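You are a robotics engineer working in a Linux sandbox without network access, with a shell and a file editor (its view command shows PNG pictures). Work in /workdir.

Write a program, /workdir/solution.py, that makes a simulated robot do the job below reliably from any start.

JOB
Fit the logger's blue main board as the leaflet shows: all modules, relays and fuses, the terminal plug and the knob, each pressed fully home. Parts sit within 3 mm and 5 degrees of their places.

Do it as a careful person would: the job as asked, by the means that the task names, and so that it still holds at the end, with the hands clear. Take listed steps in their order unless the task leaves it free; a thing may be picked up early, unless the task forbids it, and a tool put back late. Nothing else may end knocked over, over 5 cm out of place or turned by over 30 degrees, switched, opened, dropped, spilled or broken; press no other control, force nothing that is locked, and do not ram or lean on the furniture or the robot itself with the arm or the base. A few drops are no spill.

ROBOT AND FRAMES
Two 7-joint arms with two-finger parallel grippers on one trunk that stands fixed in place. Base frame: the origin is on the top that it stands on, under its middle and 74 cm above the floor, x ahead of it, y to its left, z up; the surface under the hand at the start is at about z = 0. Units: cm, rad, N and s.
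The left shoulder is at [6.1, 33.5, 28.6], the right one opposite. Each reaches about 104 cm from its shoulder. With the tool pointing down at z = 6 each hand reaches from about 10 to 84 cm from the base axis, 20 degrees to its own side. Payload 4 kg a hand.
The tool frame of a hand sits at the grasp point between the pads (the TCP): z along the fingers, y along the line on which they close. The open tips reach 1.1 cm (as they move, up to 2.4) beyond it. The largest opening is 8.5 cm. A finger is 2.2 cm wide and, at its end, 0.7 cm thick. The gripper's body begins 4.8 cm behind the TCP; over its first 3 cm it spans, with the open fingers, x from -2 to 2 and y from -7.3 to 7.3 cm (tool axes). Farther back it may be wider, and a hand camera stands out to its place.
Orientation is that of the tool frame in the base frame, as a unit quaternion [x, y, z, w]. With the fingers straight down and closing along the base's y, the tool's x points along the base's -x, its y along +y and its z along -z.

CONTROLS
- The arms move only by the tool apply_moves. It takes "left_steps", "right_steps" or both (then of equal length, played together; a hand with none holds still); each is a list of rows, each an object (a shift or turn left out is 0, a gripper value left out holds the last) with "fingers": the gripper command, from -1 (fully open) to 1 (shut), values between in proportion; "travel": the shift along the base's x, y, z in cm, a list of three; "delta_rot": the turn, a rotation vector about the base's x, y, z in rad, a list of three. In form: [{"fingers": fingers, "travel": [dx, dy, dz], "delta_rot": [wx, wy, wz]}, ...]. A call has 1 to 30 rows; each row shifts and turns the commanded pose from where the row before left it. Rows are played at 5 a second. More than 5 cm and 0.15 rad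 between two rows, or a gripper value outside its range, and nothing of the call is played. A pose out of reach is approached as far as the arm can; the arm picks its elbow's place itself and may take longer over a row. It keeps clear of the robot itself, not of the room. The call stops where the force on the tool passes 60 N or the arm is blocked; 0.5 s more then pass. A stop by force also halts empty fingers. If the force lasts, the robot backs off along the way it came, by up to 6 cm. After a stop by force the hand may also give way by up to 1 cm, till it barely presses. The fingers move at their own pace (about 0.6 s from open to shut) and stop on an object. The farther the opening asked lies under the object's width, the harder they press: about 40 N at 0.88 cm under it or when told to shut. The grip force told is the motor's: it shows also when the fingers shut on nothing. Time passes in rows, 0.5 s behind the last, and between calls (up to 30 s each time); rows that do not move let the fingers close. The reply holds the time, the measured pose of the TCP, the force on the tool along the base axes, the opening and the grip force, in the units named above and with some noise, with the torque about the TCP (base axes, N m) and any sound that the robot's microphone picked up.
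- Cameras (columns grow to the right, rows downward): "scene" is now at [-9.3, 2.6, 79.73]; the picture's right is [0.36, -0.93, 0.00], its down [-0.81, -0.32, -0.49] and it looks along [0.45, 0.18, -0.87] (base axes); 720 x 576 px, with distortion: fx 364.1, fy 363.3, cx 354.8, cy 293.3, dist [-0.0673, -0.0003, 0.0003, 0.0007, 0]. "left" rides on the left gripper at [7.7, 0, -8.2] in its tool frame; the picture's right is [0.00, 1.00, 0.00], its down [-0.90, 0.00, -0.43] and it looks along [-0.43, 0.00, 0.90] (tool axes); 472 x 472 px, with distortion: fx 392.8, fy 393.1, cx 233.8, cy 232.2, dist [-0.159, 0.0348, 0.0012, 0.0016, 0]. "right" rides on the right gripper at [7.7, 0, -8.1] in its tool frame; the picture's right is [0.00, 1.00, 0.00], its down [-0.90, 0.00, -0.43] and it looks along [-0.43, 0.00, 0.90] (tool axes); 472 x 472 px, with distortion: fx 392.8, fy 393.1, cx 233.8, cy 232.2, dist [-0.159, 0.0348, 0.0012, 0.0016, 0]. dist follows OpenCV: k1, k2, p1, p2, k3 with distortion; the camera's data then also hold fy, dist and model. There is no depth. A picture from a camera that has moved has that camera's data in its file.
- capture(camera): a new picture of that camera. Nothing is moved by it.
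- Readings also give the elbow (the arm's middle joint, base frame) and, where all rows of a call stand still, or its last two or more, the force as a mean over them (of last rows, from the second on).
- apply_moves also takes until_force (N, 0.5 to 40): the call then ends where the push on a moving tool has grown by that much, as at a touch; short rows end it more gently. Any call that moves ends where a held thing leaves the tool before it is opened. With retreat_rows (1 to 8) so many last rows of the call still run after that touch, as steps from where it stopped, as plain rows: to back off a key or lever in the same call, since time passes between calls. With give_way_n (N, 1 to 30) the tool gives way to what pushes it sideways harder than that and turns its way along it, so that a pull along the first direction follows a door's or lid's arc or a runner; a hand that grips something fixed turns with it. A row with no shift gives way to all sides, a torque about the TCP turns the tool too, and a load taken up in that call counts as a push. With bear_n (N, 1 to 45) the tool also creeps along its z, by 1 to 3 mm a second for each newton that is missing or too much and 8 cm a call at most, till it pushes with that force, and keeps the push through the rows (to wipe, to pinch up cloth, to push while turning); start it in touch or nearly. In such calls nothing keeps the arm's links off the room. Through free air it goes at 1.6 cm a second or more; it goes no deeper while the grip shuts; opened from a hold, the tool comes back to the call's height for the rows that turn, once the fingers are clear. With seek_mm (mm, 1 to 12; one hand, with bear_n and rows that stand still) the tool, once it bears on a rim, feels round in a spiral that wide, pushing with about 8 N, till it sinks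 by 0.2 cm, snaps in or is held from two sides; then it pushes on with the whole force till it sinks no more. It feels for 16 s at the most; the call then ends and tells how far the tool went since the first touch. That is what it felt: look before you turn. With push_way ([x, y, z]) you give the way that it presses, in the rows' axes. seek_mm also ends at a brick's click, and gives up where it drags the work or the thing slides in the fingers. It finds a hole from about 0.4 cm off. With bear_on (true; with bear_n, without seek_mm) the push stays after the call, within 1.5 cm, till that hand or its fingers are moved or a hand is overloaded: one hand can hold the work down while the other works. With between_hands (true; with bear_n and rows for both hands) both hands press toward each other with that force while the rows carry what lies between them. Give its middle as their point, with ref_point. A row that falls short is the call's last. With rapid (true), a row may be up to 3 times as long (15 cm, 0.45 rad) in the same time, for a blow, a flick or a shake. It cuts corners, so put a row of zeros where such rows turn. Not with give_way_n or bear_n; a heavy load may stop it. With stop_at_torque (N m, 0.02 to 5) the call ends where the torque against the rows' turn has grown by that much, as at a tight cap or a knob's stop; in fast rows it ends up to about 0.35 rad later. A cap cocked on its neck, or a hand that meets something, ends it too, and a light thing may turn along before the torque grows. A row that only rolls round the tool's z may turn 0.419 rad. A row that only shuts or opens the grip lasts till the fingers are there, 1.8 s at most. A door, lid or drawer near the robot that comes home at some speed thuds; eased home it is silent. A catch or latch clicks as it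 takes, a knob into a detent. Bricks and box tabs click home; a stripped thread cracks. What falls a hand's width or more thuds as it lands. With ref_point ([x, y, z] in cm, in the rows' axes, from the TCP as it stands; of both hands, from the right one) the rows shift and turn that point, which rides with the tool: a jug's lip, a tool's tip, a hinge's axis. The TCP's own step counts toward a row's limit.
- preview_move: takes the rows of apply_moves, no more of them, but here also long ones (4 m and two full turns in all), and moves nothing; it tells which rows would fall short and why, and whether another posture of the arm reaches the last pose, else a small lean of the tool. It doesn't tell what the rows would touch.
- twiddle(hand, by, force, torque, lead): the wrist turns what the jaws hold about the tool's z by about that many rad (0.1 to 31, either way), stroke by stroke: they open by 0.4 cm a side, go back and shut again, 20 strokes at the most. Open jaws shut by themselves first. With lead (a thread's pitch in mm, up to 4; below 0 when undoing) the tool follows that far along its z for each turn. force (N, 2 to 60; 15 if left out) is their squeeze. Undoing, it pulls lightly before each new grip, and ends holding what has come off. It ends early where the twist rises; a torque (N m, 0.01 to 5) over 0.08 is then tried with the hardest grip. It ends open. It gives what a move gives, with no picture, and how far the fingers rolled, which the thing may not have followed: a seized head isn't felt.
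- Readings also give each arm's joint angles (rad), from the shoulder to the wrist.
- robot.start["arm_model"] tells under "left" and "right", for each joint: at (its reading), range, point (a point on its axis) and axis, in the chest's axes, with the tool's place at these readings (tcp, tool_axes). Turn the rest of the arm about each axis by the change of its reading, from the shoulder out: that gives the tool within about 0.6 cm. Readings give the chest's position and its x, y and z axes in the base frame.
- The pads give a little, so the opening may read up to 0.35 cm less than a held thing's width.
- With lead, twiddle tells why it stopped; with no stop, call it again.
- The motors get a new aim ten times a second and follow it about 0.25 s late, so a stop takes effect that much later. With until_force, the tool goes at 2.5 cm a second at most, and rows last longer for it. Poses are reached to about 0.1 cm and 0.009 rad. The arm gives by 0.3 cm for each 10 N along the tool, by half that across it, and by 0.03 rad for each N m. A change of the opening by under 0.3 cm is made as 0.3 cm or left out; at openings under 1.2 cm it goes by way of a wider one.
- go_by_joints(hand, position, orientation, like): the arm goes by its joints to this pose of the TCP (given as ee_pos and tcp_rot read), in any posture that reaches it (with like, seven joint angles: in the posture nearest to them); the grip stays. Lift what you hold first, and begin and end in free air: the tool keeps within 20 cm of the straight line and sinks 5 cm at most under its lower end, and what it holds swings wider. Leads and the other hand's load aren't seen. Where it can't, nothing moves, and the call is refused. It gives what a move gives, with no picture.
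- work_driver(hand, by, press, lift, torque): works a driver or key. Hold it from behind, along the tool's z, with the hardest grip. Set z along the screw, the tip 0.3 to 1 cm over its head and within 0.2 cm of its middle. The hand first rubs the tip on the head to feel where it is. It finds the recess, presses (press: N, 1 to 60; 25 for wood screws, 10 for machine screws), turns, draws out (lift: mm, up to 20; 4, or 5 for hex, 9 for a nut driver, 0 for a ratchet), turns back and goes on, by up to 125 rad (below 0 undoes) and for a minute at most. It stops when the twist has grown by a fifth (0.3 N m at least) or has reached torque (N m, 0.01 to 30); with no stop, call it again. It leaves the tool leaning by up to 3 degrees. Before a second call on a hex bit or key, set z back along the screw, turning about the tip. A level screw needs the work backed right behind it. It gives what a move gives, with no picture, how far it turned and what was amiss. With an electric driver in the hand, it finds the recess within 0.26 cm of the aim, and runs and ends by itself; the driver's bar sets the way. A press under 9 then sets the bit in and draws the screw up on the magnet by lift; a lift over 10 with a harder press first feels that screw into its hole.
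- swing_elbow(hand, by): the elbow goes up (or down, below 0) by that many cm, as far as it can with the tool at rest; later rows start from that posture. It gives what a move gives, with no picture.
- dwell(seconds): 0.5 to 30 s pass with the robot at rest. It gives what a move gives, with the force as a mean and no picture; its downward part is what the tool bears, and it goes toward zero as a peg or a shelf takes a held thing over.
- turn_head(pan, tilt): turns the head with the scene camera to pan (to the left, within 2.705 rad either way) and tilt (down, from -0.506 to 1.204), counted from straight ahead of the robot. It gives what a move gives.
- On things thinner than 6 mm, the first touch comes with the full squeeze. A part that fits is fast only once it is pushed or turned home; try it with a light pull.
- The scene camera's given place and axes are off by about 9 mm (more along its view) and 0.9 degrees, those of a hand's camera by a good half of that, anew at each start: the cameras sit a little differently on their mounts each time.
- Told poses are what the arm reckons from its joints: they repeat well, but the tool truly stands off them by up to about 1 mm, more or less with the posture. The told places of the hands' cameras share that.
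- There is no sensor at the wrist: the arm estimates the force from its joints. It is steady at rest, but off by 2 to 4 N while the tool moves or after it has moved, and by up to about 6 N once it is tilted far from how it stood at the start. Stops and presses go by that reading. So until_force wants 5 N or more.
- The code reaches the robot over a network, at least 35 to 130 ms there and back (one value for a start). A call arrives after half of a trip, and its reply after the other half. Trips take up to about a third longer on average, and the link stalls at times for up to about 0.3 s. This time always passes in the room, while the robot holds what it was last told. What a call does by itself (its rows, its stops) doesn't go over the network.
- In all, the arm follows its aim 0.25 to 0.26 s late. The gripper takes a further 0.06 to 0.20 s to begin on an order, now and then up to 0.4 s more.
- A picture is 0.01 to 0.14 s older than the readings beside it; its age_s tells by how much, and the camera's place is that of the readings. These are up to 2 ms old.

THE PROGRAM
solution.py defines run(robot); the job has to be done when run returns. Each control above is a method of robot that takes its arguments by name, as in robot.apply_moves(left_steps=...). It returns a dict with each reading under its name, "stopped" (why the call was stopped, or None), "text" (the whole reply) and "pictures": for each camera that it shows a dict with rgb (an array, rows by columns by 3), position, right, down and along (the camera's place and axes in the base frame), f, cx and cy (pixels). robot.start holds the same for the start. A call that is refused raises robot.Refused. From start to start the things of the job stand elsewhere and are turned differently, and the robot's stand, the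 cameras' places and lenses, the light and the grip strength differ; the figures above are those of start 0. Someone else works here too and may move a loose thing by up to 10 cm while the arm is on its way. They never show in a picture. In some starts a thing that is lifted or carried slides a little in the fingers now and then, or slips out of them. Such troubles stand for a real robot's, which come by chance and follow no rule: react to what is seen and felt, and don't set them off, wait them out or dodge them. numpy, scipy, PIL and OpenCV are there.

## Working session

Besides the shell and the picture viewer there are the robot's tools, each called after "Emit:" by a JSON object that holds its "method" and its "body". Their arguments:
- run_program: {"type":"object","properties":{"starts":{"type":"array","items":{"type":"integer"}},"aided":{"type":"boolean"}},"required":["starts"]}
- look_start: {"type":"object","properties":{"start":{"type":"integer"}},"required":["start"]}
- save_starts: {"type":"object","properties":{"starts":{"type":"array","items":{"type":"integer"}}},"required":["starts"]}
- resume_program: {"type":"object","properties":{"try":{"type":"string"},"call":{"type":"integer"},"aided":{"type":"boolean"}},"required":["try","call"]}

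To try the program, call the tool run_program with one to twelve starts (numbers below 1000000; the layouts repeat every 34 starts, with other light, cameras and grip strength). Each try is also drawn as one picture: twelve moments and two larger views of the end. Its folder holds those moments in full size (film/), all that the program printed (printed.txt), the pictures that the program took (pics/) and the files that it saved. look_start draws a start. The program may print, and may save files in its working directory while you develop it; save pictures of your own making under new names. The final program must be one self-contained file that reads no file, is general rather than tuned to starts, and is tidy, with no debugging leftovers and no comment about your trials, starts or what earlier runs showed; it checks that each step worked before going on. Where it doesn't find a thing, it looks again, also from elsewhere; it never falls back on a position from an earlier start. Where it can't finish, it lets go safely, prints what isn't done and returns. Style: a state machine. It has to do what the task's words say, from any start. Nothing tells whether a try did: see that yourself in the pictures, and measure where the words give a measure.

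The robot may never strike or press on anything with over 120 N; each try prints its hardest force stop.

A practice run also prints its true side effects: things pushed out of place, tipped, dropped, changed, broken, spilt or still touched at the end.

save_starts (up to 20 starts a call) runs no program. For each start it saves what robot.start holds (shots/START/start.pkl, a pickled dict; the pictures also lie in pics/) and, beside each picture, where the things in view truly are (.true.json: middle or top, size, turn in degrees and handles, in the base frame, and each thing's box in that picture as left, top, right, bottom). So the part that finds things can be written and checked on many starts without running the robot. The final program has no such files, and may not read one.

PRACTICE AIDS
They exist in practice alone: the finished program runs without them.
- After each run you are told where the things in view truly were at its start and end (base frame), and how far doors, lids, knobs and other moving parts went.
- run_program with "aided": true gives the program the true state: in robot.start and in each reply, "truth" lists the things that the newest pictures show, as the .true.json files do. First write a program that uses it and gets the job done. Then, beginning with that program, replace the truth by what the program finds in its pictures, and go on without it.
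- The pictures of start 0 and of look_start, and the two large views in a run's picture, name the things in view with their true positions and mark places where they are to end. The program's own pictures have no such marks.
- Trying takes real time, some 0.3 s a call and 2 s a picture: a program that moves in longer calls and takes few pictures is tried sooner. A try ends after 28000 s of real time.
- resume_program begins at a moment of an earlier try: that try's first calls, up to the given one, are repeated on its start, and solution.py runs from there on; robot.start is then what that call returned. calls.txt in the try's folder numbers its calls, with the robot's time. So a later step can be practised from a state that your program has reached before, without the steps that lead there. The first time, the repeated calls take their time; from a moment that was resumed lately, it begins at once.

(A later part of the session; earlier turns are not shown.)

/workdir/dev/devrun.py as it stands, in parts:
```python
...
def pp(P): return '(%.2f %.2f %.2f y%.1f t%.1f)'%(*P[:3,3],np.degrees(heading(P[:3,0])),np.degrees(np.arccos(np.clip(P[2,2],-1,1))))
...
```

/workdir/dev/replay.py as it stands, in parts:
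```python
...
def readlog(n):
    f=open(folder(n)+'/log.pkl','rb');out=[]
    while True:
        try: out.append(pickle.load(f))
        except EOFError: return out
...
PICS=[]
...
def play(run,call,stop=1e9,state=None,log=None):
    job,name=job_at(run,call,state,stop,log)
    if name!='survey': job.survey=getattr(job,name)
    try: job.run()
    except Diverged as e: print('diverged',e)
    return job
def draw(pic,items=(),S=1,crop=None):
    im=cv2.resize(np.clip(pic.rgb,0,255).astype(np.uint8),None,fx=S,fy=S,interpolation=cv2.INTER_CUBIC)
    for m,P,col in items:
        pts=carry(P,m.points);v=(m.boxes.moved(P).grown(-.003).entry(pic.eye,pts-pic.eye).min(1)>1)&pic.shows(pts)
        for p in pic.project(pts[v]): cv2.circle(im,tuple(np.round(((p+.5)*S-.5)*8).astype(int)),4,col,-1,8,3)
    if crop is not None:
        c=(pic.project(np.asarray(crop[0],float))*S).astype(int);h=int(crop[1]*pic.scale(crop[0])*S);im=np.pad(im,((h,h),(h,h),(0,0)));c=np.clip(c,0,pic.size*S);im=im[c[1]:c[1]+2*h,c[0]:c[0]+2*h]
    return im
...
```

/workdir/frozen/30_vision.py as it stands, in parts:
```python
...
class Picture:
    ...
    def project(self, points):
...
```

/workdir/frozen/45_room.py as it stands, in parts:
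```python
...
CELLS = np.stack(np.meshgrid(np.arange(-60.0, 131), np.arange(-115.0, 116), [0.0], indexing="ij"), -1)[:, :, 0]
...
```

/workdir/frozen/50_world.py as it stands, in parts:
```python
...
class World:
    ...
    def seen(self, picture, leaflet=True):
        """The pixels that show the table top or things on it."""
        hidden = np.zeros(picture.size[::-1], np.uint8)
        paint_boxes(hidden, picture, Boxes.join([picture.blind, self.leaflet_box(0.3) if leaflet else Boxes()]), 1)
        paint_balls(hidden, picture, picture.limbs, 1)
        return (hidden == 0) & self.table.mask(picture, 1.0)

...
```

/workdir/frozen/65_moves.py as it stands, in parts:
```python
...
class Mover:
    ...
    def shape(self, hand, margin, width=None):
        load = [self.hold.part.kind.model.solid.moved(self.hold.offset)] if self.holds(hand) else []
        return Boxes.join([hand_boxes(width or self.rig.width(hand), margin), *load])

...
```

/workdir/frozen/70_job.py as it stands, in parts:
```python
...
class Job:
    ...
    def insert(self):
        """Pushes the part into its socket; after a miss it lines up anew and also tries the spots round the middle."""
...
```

View /workdir/viz/a.png

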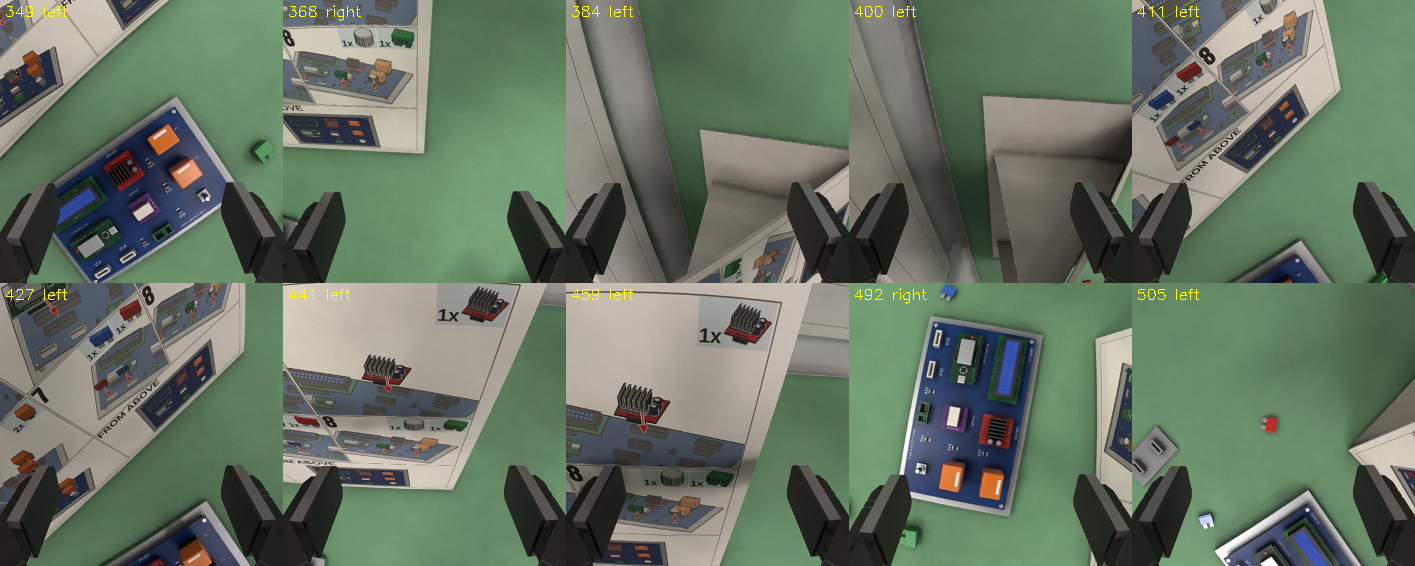

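```bash
cd /workdir; export OMP_NUM_THREADS=1; cat src/45_room.py; grep -n 'leaflet' runs/017_start0/printed.txt | head; python3 - <<'E'
import sys;sys.path.insert(0,'/workdir/dev')
from replay import *
import contextlib
log=readlog('17_0')
print([t for t in log[0][2]['truth'] if 'leaflet' in t['name']])
with contextlib.redirect_stdout(io.StringIO()): job=play('17_0',10,53,log=log)
w=job.world;p=PICS[-1]
im=draw(p,(),1.6)
m=w.seen(p);m=cv2.resize(m.astype(np.uint8),im.shape[1::-1]);im[m==0]=im[m==0]*0.6+(80,0,0)
I=cv2.GaussianBlur(w.interest,(0,0),6)*226
for c,v in zip(CELLS[::2,::2].reshape(-1,3),w.interest[::2,::2].ravel()):
    if v>0.015: cv2.circle(im,tuple(np.int32(p.project(c)*1.6)),1,(255,255,0) if v>0.1 else (0,255,255),-1)
cv2.imwrite('viz/a.png',im[...,::-1]);print(pp(w.leaflet))
for xy in ((63.8,32.3),(50.7,40.8)): 
    k=np.unravel_index(np.linalg.norm(CELLS[...,:2]-xy,axis=2).argmin(),I.shape);print(I[k])
E
```

```text
# ---------------------------------------------------------------------------- the room, from the head camera

CELLS = np.stack(np.meshgrid(np.arange(-60.0, 131), np.arange(-115.0, 116), [0.0], indexing="ij"), -1)[:, :, 0]
LEAFLET_FACE = pose(turn(EX * 0.95), (0, -9.65, 0))
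LEAFLET = Boxes.of([(-21, 21, 0, 33, -17, 0)]).moved(LEAFLET_FACE)


def mat_mask(picture):
    return misfit_table(PAINTS.index("mat"))[colour_codes(picture.smooth)] < 1.8


class Table:
    """The rectangle of the mat."""

    def __init__(self, pictures):
        self.pictures = pictures
        mat = np.any([lookup(picture, mat_mask(picture), CELLS) for picture in pictures], axis=0)
        mat = cv2.morphologyEx(mat.astype(np.uint8), cv2.MORPH_OPEN, np.ones((3, 3), np.uint8))
        _, labels, stats, _ = cv2.connectedComponentsWithStats(mat)
        mat = (mat > 0) & (stats[labels, cv2.CC_STAT_AREA] > 120)
        (x, y), size, angle = cv2.minAreaRect(CELLS[mat][:, :2].astype(np.float32))
        self.place, self.half = flat_pose(x, y, np.radians(angle)), np.array(size) / 2 + 0.5

    def inset(self, points):
        """How far inside the table's edges points lie."""
        return (self.half - np.abs(carry(inverse(self.place), points)[..., :2])).min(-1)

    def mask(self, picture, border):
        """The pixels that show the table top."""
        steps = np.stack(np.meshgrid(*(np.arange(2, size, 4.0) for size in picture.size)), -1)
        inset = self.inset(picture.on_plane(steps)).reshape(steps.shape[:2])
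        return cv2.resize(inset.clip(-20, 20), tuple(picture.size.tolist())) > border

    def walls(self, leaflet):
        """Each edge counts as a wall, but for the front; a coloured top beyond an edge puts its wall farther off."""
        spans = []
        for quarter in range(4):
            frame = self.place @ flat_pose(0, 0, quarter * np.pi / 2)
            edge, length = np.roll(self.half, quarter)
            if leaflet is not None and frame[:3, 0] @ leaflet[:3, 1] < -0.7:
                continue
            beyond = carry(frame, [(edge + x, y * length, 0) for x in (10, 14, 18) for y in np.linspace(-0.9, 0.9, 20)])
            tinted = np.any([lookup(picture, np.ptp(picture.smooth, axis=2) > 0.35 * picture.smooth.max(2), beyond)
                             for picture in self.pictures], axis=0)
            edge += 20 * (tinted.mean() > 0.3)
            spans.append(Boxes.of([(edge - 0.5, edge + 50, -200, 200, 0, 200)]).moved(frame))
        return Boxes.join(spans)


def find_leaflet(picture, seen, table, board, before=None):
    """The pose, facing the board, in which the leaflet best covers what is not mat; else the pose before."""
    cover = np.where(mat_mask(picture), -1.0, 1.0).astype(np.float32) * seen
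    across, up = np.linspace(-19.5, 19.5, 9), np.linspace(1.5, 31.5, 7)
    face = carry(LEAFLET_FACE, [(x, y, 0) for x in across for y in up])

    def scores(places, gap):
        blurred = cv2.GaussianBlur(cover, (0, 0), 2.5 * gap)
        inner, outer = (carry(LEAFLET_FACE, [(x, side, 0) for x in across]
                              + [(x * (21 - side), y, 0) for x in (-1, 1) for y in up]) for side in (gap, -gap))
        points, signs = np.vstack([face, inner, outer]), np.repeat((1, 1.5, -1.5), (len(face), len(inner), len(outer)))
        placed = points @ turn(places[:, 2:] * EZ).transpose(0, 2, 1) + places[:, None] * (1, 1, 0)
        return lookup(picture, blurred, placed) @ signs

    if before is None:
        spots = CELLS[::4, ::4][table.inset(CELLS[::4, ::4]) > 6]
        spots = spots[lookup(picture, cover, spots + 13 * EZ) >= 0]
        facing = heading((spots - board[:3, 3]).T) - np.pi / 2
        places = np.vstack([np.c_[spots[:, :2], facing + yaw] for yaw in np.linspace(-1.2, 1.2, 13)])
    else:
        old = np.array([(*before[:2, 3], heading(before[:3, 0]))])
        places = old + list(itertools.product(np.arange(-12, 13, 3), np.arange(-12, 13, 3), (-0.2, 0, 0.2)))
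    steps = np.array(list(itertools.product((0, -1, 1), repeat=3))) * (1, 1, 0.05)
    for size, keep in ((2.5, 12), (2.0, 8), (1.5, 6), (1.0, 4), (1.0, 2), (0.5, 1), (0.5, 1), (0.3, 1)):
        best = places[np.argsort(-scores(places, max(size, 0.6)))[:keep]]
        places = (best[:, None] + size * steps).reshape(-1, 3)
    needed = 30 if before is None else max(30, scores(old, 1.0)[0] + 20)
    return flat_pose(*best[0]) if scores(best, 1.0)[0] > needed else before
3:   leaflet (52.50 0.50 0.00 y-138.3 t0.0)
5:   leaflet (53.50 2.00 0.00 y-137.1 t0.0)
[{'name': 'logger leaflet', 'centre': [51.6, 1.3, 13.3], 'size': [42.0, 19.3, 26.5], 'yaw': -137.0, 'tilt': 0, 'foot_top_z': [0.0, 26.5]}]Traceback (most recent call last):
  File "<stdin>", line 6, in <module>
  File "/workdir/dev/replay.py", line 32, in play
    try: job.run()
         ~~~~~~~^^
  File "/workdir/src/70_job.py", line 29, in run
    state = state()
  File "/workdir/dev/devrun.py", line 63, in new
    try: return old(s)
                ~~~^^^
  File "/workdir/src/70_job.py", line 69, in survey
    self.mover.choose_rests()
    ~~~~~~~~~~~~~~~~~~~~~~~^^
  File "/workdir/src/65_moves.py", line 46, in choose_rests
    rest = parked(Space(self.rig.chains[hand], self.world.obstacles(), np.empty((0, 4))))
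                                               ~~~~~~~~~~~~~~~~~~~~^^
  File "/workdir/src/50_world.py", line 82, in obstacles
    return Boxes.join([TABLE_TOP, MAST, self.walls, self.felt, self.leaflet_box(1.0),
                                                    ^^^^^^^^^
AttributeError: 'World' object has no attribute 'felt'
```

View /workdir/viz/a.png

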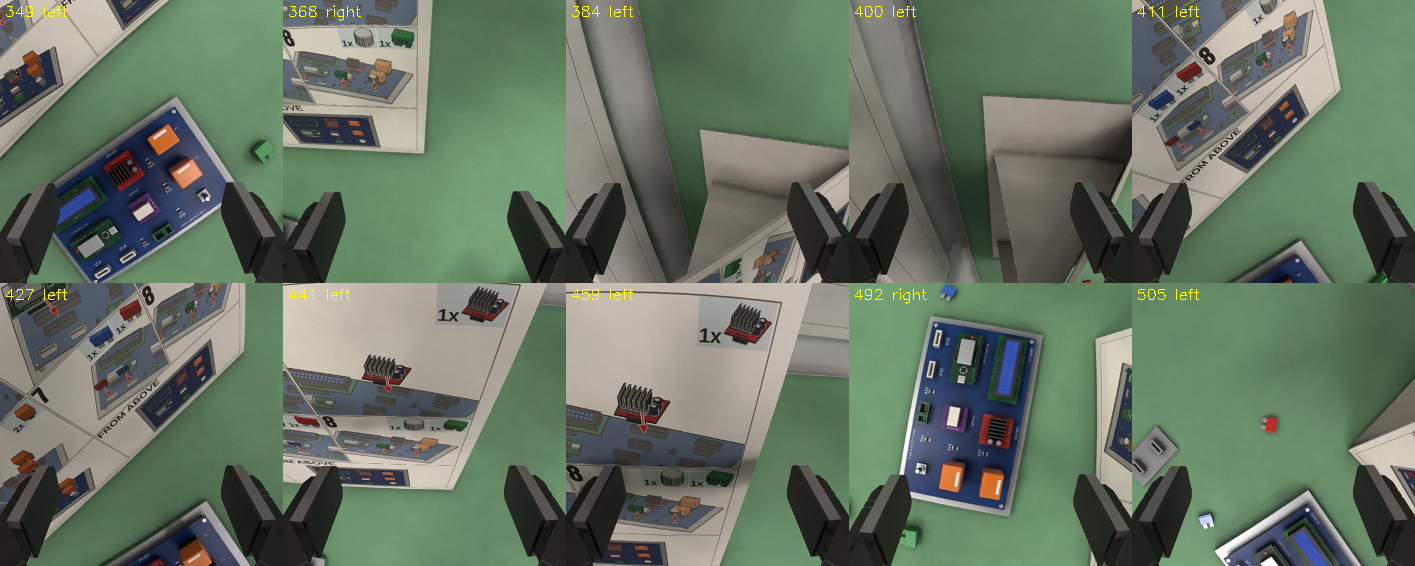

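```bash
cd /workdir && ls && wc -l src/*.py
```

```text
bak
dev
frozen
pics
runs
shots
solution.py
src
start0
viz
    20 src/00_head.py
   164 src/10_geometry.py
    77 src/15_model.py
   167 src/20_things.py
   206 src/30_vision.py
   312 src/35_search.py
   331 src/40_arm.py
    77 src/45_room.py
   245 src/50_world.py
   212 src/55_plan.py
   120 src/60_rig.py
   138 src/65_moves.py
   472 src/70_job.py
  2541 total
```

```bash
cd /workdir && cat src/00_head.py src/10_geometry.py src/15_model.py src/20_things.py
```

```text
"""Fits the logger's main board in the order of its leaflet.

The head camera finds the table, the leaflet, the board and the loose parts. The hand
cameras are calibrated on the board and then measure each part on the table, in the
fingers and in its socket, by fitting box models to the edges in the picture. A planner
with its own kinematics picks arm, grip and route, and sets a part down in between where
it has to be turned upright or passed to the other arm. A state machine (Job) drives it.

Lengths are in cm, angles in rad; poses are 4 x 4 matrices in the base frame.
"""
import copy
import itertools
from dataclasses import dataclass
from functools import lru_cache

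import cv2
import numpy as np
from scipy.ndimage import distance_transform_edt
from scipy.spatial import ConvexHull
from scipy.spatial.transform import Rotation
# ---------------------------------------------------------------------------- geometry

EX, EY, EZ = np.eye(3)
CORNERS = np.array(list(itertools.product((-1.0, 1.0), repeat=3)))


def unit(v):
    return v / np.maximum(np.linalg.norm(v, axis=-1, keepdims=True), 1e-9)


def turn(vector):
    return Rotation.from_rotvec(vector).as_matrix()


def turn_vector(matrix):
    return Rotation.from_matrix(matrix).as_rotvec()


def pose(rotation=None, place=(0, 0, 0)):
    out = np.eye(4)
    out[:3, :3] = np.eye(3) if rotation is None else rotation
    out[:3, 3] = place
    return out


def flat_pose(x, y, yaw, z=0.0):
    return pose(turn(EZ * yaw), (x, y, z))


def inverse(t):
    return pose(t[:3, :3].T, -t[:3, :3].T @ t[:3, 3])


def carry(t, points):
    return np.asarray(points, float) @ t[:3, :3].T + t[:3, 3]


def raised(t, height):
    return pose(place=EZ * height) @ t


def nudge(step, about=(0, 0, 0)):
    """The motion that turns by step[3:] about a point and shifts by step[:3]."""
    rotation = turn(step[3:])
    return pose(rotation, step[:3] + about - rotation @ about)


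def difference(a, b, about=(0, 0, 0)):
    """The step that nudge() needs to bring pose b onto pose a."""
    motion = a @ inverse(b)
    return np.r_[carry(motion, about) - about, turn_vector(motion[:3, :3])]


def lifting(direction):
    """The least rotation that makes a direction point up."""
    axis = np.cross(direction, EZ)
    return turn((unit(axis) if np.linalg.norm(axis) > 1e-6 else EX) * np.arccos(np.clip(direction[2], -1, 1)))


def heading(v):
    return np.arctan2(v[1], v[0])


def flattened(t):
    return flat_pose(*t[:2, 3], heading(t[:3, 0]))


def level(angle):
    return np.array([np.cos(angle), np.sin(angle), 0.0])


class Boxes:
    """A set of oriented boxes: middles, axes (as columns) and half sizes."""

    def __init__(self, middle=(), axes=(), half=()):
        self.middle = np.reshape(middle, (-1, 3)).astype(float)
        self.axes = np.reshape(axes, (-1, 3, 3)).astype(float)
        self.half = np.reshape(half, (-1, 3)).astype(float)

    @staticmethod
    def of(spans):
        """Boxes along the axes, each given as (x0, x1, y0, y1, z0, z1)."""
        spans = np.reshape(spans, (-1, 3, 2))
        return Boxes(spans.mean(2), [np.eye(3)] * len(spans), np.ptp(spans, axis=2) / 2)

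    @staticmethod
    def join(sets):
        sets = [Boxes(), *sets]
        return Boxes(*(np.concatenate([getattr(s, name) for s in sets])
                       for name in ("middle", "axes", "half")))

    def __len__(self):
        return len(self.middle)

    def __getitem__(self, which):
        return Boxes(self.middle[which], self.axes[which], self.half[which])

    def moved(self, t):
        return Boxes(carry(t, self.middle), t[:3, :3] @ self.axes, self.half)

    def grown(self, margin):
        return Boxes(self.middle, self.axes, self.half + margin)

    def corners(self):
        return self.middle[:, None] + (CORNERS * self.half[:, None]) @ self.axes.transpose(0, 2, 1)

    def bottom(self):
        return (self.middle[:, 2] - (np.abs(self.axes[:, 2]) * self.half).sum(1)).min()

    def bottoms(self, poses):
        """The height of the lowest corner for each pose of the set."""
        return (poses[:, 2, :3] @ self.corners().reshape(-1, 3).T).min(1) + poses[:, 2, 3]

    def near(self, point, reach):
        return self[self.distance(point)[0] < reach]

    def _along_axes(self, vectors):
        vectors = np.reshape(vectors, (-1, 3))
        return (vectors @ self.axes.transpose(1, 0, 2).reshape(3, -1)).reshape(len(vectors), len(self), 3)

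    def local(self, points):
        """Each point in the frame of each box."""
        return self._along_axes(points) - np.einsum("bi,bij->bj", self.middle, self.axes)

    def distance(self, points):
        """Signed distance of each point from each box."""
        x, y, z = np.moveaxis(np.abs(self.local(points)) - self.half, 2, 0)
        outside = np.sqrt(np.maximum(x, 0) ** 2 + np.maximum(y, 0) ** 2 + np.maximum(z, 0) ** 2)
        return outside + np.minimum(np.maximum(np.maximum(x, y), z), 0)

    def entry(self, origin, rays):
        """Where each ray enters each box, in lengths of the ray (inf for a miss)."""
        start, rate = self.local(origin), 1 / (self._along_axes(rays) + 1e-12)
        centre, reach = -start * rate, self.half * np.abs(rate)
        first, last = np.moveaxis(centre - reach, 2, 0), np.moveaxis(centre + reach, 2, 0)
        near = np.maximum(np.maximum(first[0], first[1]), first[2])
        far = np.minimum(np.minimum(last[0], last[1]), last[2])
        return np.where((near <= far) & (near > 0), near, np.inf)

    def separation(self, other):
        """Pair by pair, the widest gap along any separating axis (below 0: they overlap)."""
        r = self.axes.transpose(0, 2, 1) @ other.axes
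        t = np.einsum("ni,nij->nj", other.middle - self.middle, self.axes)
        a, b, size = self.half, other.half, np.abs(r)
        own = np.abs(t) - a - np.einsum("nij,nj->ni", size, b)
        theirs = np.abs(np.einsum("ni,nij->nj", t, r)) - b - np.einsum("nij,ni->nj", size, a)
        i, j = [1, 2, 0], [2, 0, 1]
        across = (np.abs(t[:, j, None] * r[:, i] - t[:, i, None] * r[:, j])
                  - a[:, i, None] * size[:, j] - a[:, j, None] * size[:, i]
                  - b[:, None, i] * size[:, :, j] - b[:, None, j] * size[:, :, i])
        length = np.sqrt(np.maximum(1 - r * r, 1e-12))
        across = np.where(length > 0.05, across / length, -np.inf)
        return np.hstack([own, theirs, across.reshape(-1, 9)]).max(1)

    def clearance(self, poses, shape, enough=1.0):
        """For each pose of another set of boxes, how far it stays from these (at most enough)."""
        rotations, origins = poses[:, :3, :3], poses[:, :3, 3]
        placed = Boxes(shape.middle @ rotations.transpose(0, 2, 1) + origins[:, None],
                       rotations[:, None] @ shape.axes, np.tile(shape.half, (len(poses), 1)))
        gap = np.full(len(placed), float(enough))
        theirs, mine = np.nonzero(self.distance(placed.middle) < np.linalg.norm(placed.half, axis=1)[:, None] + enough)
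        if len(mine):
            np.minimum.at(gap, theirs, placed[theirs].separation(self[mine]))
        return gap.reshape(len(poses), -1).min(1)
# ---------------------------------------------------------------------------- box models

# Colours as they show in a picture that is balanced on the table's mat.
COLOURS = {
    "mat": (100, 140, 100), "black": (42, 43, 43), "hole": (6, 7, 7), "steel": (132, 134, 129),
    "white": (195, 193, 178), "board": (18, 42, 86), "laminate": (26, 68, 36), "pine": (25, 52, 33),
    "screen": (62, 87, 163), "red": (178, 52, 44), "wine": (95, 24, 18), "violet": (62, 32, 78),
    "orange": (205, 104, 30), "green": (55, 130, 66), "blue": (45, 95, 180), "navy": (20, 34, 58),
    "grey": (111, 114, 108), "solder": (100, 105, 98), "mirror": (130, 188, 134),
}
PAINTS = list(COLOURS)
DULL_PAINTS = ("black", "hole", "mirror", "solder", "navy")
PALETTE = np.array(list(COLOURS.values()), np.float32)


def block(paint, x, y, length, depth, low, high):
    return paint, Boxes([(x, y, (low + high) / 2)], [np.eye(3)], [(length / 2, depth / 2, (high - low) / 2)])


def drum(paint, x, y, diameter, low, high, count=4):
    """An upright cylinder, as the union of slats turned about its axis."""
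    half_angle = np.pi / 2 / count
    radius = diameter / 2 / np.sqrt(np.sinc(1 / count))
    half = (radius * np.cos(half_angle), radius * np.sin(half_angle), (high - low) / 2)
    return paint, Boxes([(x, y, (low + high) / 2)] * count,
                        [turn(EZ * 2 * half_angle * k) for k in range(count)], [half] * count)


class Model:
    """A rigid thing made of painted boxes, with points along its edges: at a spacing, but no more than most."""

    def __init__(self, pieces, spacing=0.12, most=100):
        self.pieces = pieces
        self.boxes = Boxes.join(boxes for _, boxes in pieces)
        self.paints = np.concatenate([[PAINTS.index(paint)] * len(boxes) for paint, boxes in pieces])
        corners = self.boxes.corners().reshape(-1, 3)
        self.low, self.high = corners.min(0), corners.max(0)
        self.middle, self.radius = (self.low + self.high) / 2, np.linalg.norm(self.high - self.low) / 2
        self.hull = Boxes([self.middle], [np.eye(3)], [(self.high - self.low) / 2])
        self.solid = self.boxes[self.boxes.half.min(1) > 0.02]
        points, ways = [], []
        for middle, axes, half in zip(self.boxes.middle, self.boxes.axes, self.boxes.half):
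            for axis in np.nonzero(half > 0.09)[0]:
                count = np.clip(int(2 * half[axis] / spacing) - 1, 1, most)
                for corner in CORNERS[CORNERS[:, axis] > 0]:
                    local = np.tile(corner, (count, 1))
                    local[:, axis] = np.linspace(-1, 1, count + 2)[1:-1]
                    points.append(middle + (local * half) @ axes.T)
                    ways += [axes[:, axis]] * count
        points = np.vstack(points)
        exposed = self.boxes.distance(points).min(1) > -0.004
        self.points, self.ways, self.shifts = points[exposed], np.array(ways)[exposed], np.zeros(exposed.sum())

    def as_seen(self, edges):
        """The model with only those edge points that a picture showed, and with how far off each one showed."""
        seen, clear = copy.copy(self), (edges.weight > 0.15) & (np.abs(edges.offset) < 2.2)
        index = edges.index[clear]
        seen.points, seen.ways, seen.shifts = self.points[index], self.ways[index], edges.offset[clear]
        return seen

    def placed(self, rotation, middle):
        return pose(rotation, middle - rotation @ self.middle)

    def laid(self, rotation, x, y, height=0.0):
        """The pose with its middle over a point and its lowest corner at a height."""
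        place = self.placed(rotation, np.array([x, y, 0.0]))
        return raised(place, height - self.boxes.moved(place).bottom())

    def resting_sides(self):
        """The directions that can point up when the thing lies still on a table."""
        weight = np.average(self.boxes.middle, axis=0, weights=self.boxes.half.prod(1))
        planes = ConvexHull(self.boxes.corners().reshape(-1, 3)).equations
        normals, depths = planes[:, :3], -planes[:, 3] - planes[:, :3] @ weight
        slant = normals @ normals.T
        others = slant < np.cos(0.02)
        steady = ~(others & (depths[:, None] * (slant + 0.07 * np.sqrt(np.abs(1 - slant ** 2))) > depths)).any(1)
        return -normals[steady][np.argsort(depths[steady])]
# ---------------------------------------------------------------------------- the things of the job
# A part's frame has the board's axes when it is fitted, with the origin under its tongues.

TONGUE, DECK, SOCKET_TOP = 0.8, 1.8, 2.7
CARD_TOP = TONGUE + 0.16
HALF_TURN = flat_pose(0, 0, np.pi)

# Keyed pairs of tongues: half their spacing, the length of the one at +y, the length of the other.
KEYS = {"display": (1.35, 4.1, 2.4), "controller": (1.2, 4.8, 3.3), "driver": (1.45, 2.6, 1.6),
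        "shunt": (1.05, 2.0, 1.1), "relay": (0.64, 2.0, 1.2)}
PLUG_TONGUES = ((-0.56, 0.97), (0.76, 0.57))
PLUG_POLES = (-0.85, -0.283, 0.283, 0.85)

# The leaflet's steps in their order: the kind of part and its place on the board.
STEPS = (("display", -6.2, 3.8), ("controller", -6.6, -1.4), ("driver", 1.4, 3.8), ("shunt", 0.8, -1.4),
         ("relay", 7.2, 4.2), ("relay", 7.2, -0.2), ("red fuse", -8.6, -5.4), ("blue fuse", -4.6, -5.4),
         ("plug", 0.8, -5.3), ("knob", 7.6, -4.4))


def decal(paint, x, y, length, depth, height):
    return block(paint, x, y, length, depth, height - 0.01, height + 0.003)


def socket(paint, x, y, length, depth, low, high, rim):
    return [block(paint, x, y, length, depth, low, high),
            decal("hole", x, y, length - 2 * rim, depth - 2 * rim, high)]


def tongues(name):
    spacing, *lengths = KEYS[name]
    return [block("black", 0, y, length, 0.44, 0, TONGUE) for y, length in zip((spacing, -spacing), lengths)]


def module(name, paint, length, depth, *fittings):
    spacing, *lengths = KEYS[name]
    pins = [decal("solder", 0, y, row - 0.1, 0.15, CARD_TOP) for y, row in zip((spacing, -spacing), lengths)]
    return Model([*tongues(name), block(paint, 0, 0, length, depth, TONGUE, CARD_TOP), *pins, *fittings])


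def fuse(paint):
    return Model([*(block("steel", x, 0, 0.52, 0.07, 0, 0.65) for x in (-0.46, 0.46)),
                  block(paint, 0, 0, 1.85, 0.41, 0.65, 1.7), block(paint, 0, 0, 1.92, 0.47, 1.7, 1.9)], 0.08)


def main_board():
    pieces = [block("steel", 0, 0, 24.4, 15.4, 0, 0.6), block("board", 0, 0, 22.0, 13.4, DECK - 0.16, DECK)]
    pieces += [drum("steel", x, y, 0.52, DECK, DECK + 0.12, 3) for x in (-10.52, 10.52) for y in (-6.22, 6.22)]
    for name, x, y in STEPS:
        if name in KEYS:
            spacing, *lengths = KEYS[name]
            for side, length in zip((spacing, -spacing), lengths):
                pieces += socket("black", x, y + side, length + 0.48, 0.93, DECK, SOCKET_TOP, 0.18)
        elif name == "plug":
            for side, length in PLUG_TONGUES:
                pieces += socket("green", x + side, y, length + 0.44, 1.22, DECK, SOCKET_TOP, 0.14)
        elif name == "knob":
            pieces += [block("steel", x, y, 1.3, 1.3, DECK, 2.48), drum("steel", x, y, 0.6, 2.48, 4.3, 3)]
        else:
            pieces += socket("white", x, y, 2.06, 0.75, DECK, SOCKET_TOP, 0.28)
    return Model(pieces, 0.25)


def clasp(axis, x, y, length, depth, low, high, dislike=0.0, yaw=0.0):
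    """A block of a part whose two faces across an axis the pads can hold."""
    half = np.array([length, depth, high - low]) / 2
    order = [(axis + 1) % 3, (axis + 2) % 3, axis]
    return Clasp(pose(turn(EZ * yaw)[:, order], (x, y, (low + high) / 2)), half[order], dislike)


@dataclass
class Clasp:
    """Its frame has z across the two faces; half holds its half sizes in that frame."""
    frame: np.ndarray
    half: np.ndarray
    dislike: float

    @property
    def width(self):
        return 2 * self.half[2]


class Kind:
    """A kind of thing. Twins are the turns that change nothing, the double is one that is easily mistaken.

    Its origin is at the height home when it is fitted, and lead above that when it first meets its socket.
    The margin is what the fingers keep from everything else while they hold it.
    """

    def __init__(self, model, clasps=(), symmetry=1, double=EZ, home=2.0, lead=0.7, margin=0.17):
        self.model, self.clasps, self.home, self.lead, self.margin = model, clasps, home, lead, margin
        self.double = None if double is None else nudge(np.r_[0, 0, 0, double * np.pi], model.middle)
        self.twins = [flat_pose(0, 0, 2 * np.pi * k / symmetry) for k in range(symmetry)]
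        self.sides = []
        for up in model.resting_sides():
            if all(up @ twin[:3, :3] @ other < 0.97 for other in self.sides for twin in self.twins):
                self.sides.append(up)
        self.telling = [paint for paint in np.unique(model.paints) if PAINTS[paint] not in DULL_PAINTS]


def module_kind(name, paint, length, depth, fittings, grip_block, dislikes):
    spacing, long, short = KEYS[name]
    clasps = [clasp(axis, *grip_block, dislike) for axis, dislike in enumerate(dislikes)]
    clasps += [clasp(1, 0, 0, short, 2 * spacing + 0.44, 0, TONGUE, 1.0),
               clasp(0, 0, spacing, long, 0.44, 0, TONGUE, 1.5)]
    return Kind(module(name, paint, length, depth, *fittings), clasps)


def fuse_kind(paint):
    """At its ends a fuse is held by the body alone: on the cap, which stands proud, it would twist."""
    clasps = [clasp(0, 0, 0, 1.8, 0.41, 0.65, 1.55), clasp(1, 0, 0, 1.9, 0.44, 0.65, 1.9),
              clasp(2, 0, 0, 1.9, 0.44, 0, 1.9, 3.0)]
    return Kind(fuse(paint), clasps, symmetry=2, double=None, home=2.1, lead=0.6, margin=0.06)


BOARD = main_board()
KINDS = {
    "display": module_kind(
        "display", "laminate", 8.0, 3.6,
        [block("black", 0, 0, 7.08, 2.36, CARD_TOP, 1.86), decal("screen", 0, 0, 6.42, 1.53, 1.86)],
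        (0, 0, 7.08, 2.36, CARD_TOP, 1.86), (1.0, 0.0)),
    "controller": module_kind(
        "controller", "pine", 6.2, 3.0,
        [block("steel", -0.6, 0, 3.0, 1.7, CARD_TOP, 1.75), block("steel", 2.68, 0, 0.84, 0.9, CARD_TOP, 1.28),
         drum("red", -2.63, 0.29, 0.38, CARD_TOP, 1.17, 2)],
        (-0.6, 0, 3.0, 1.7, CARD_TOP, 1.75), (1.0, 0.0)),
    "driver": module_kind(
        "driver", "wine", 3.6, 3.6,
        [block("black", -0.39, 0, 2.2, 2.0, CARD_TOP, 1.25),
         *(block("black", -1.415 + 0.41 * k, 0, 0.15, 2.0, 1.25, 2.68) for k in range(6)),
         *(drum("navy", 1.25, y, 0.77, CARD_TOP, 2.02, 3) for y in (-0.49, 0.49)),
         *(drum("steel", 1.25, y, 0.57, 2.01, 2.04, 3) for y in (-0.49, 0.49))],
        (-0.39, 0, 2.2, 2.0, CARD_TOP, 2.68), (1.0, 0.0)),
    "shunt": module_kind(
        "shunt", "violet", 3.0, 2.8, [block("white", -0.2, 0, 2.2, 1.2, CARD_TOP, 1.95)],
        (-0.2, 0, 2.2, 1.2, CARD_TOP, 1.95), (0.0, 0.8)),
    "relay": Kind(
        Model([*tongues("relay"), block("black", 0, 0, 2.78, 2.16, TONGUE, 1.2),
               block("orange", 0, 0, 2.78, 2.16, 1.2, 3.87), decal("white", 0, 0.67, 1.7, 0.36, 3.87)]),
        [*(clasp(axis, 0, 0, 2.78, 2.16, TONGUE, 3.87) for axis in (0, 1)), clasp(2, 0, 0, 1.2, 1.7, 0, 3.87, 2.0)]),
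    "red fuse": fuse_kind("red"),
    "blue fuse": fuse_kind("blue"),
    "plug": Kind(
        Model([*(block("green", x, 0, length, 0.79, 0, TONGUE) for x, length in PLUG_TONGUES),
               block("green", 0, 0, 2.39, 1.47, TONGUE, 2.27),
               *(drum("steel", x, 0.18, 0.36, 2.26, 2.285, 2) for x in PLUG_POLES),
               *(block("black", x, -0.732, 0.32, 0.013, 1.25, 1.6) for x in PLUG_POLES)], 0.1),
        [*(clasp(axis, 0, 0, 2.39, 1.47, TONGUE, 2.27) for axis in (0, 1)), clasp(2, 0, 0, 2.0, 0.79, 0, 2.27, 2.0)]),
    "knob": Kind(
        Model([drum("mirror", 0, 0, 2.0, 0, 1.65, 6), drum("steel", 0, 0, 1.93, 1.65, 1.68, 6),
               drum("hole", 0, 0, 0.65, -0.003, 0.01, 2)], 0.1),
        [clasp(1, 0, 0, 0.6, 2.02, 0, 1.68, 0.0, yaw) for yaw in np.arange(6) * np.pi / 6],
        symmetry=12, double=EX, home=3.0, lead=1.3),
    "stand": Kind(
        Model([block("grey", 0, 0, 4.4, 7.58, 0, 0.3),
               *(piece for y in (-2, 2) for piece in socket("grey", 0, y, 2.15, 0.85, 0.3, 1.2, 0.3))], 0.2),
        symmetry=2, double=None),
}
BOARD_KIND = Kind(BOARD)
BOARD_KIND.sides, BOARD_KIND.telling = [EZ], [PAINTS.index("board")]
SEATS = [flat_pose(x, y, 0, KINDS[name].home) for name, x, y in STEPS]


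@lru_cache(None)
def assembled(steps):
    """The board with the parts of these steps on it; its long edges, which cast shadows, count for little."""
    parts = [(paint, boxes.moved(SEATS[step])) for step in steps for paint, boxes in KINDS[STEPS[step][0]].model.pieces]
    return Model(BOARD.pieces + parts, 0.14, 8)
```

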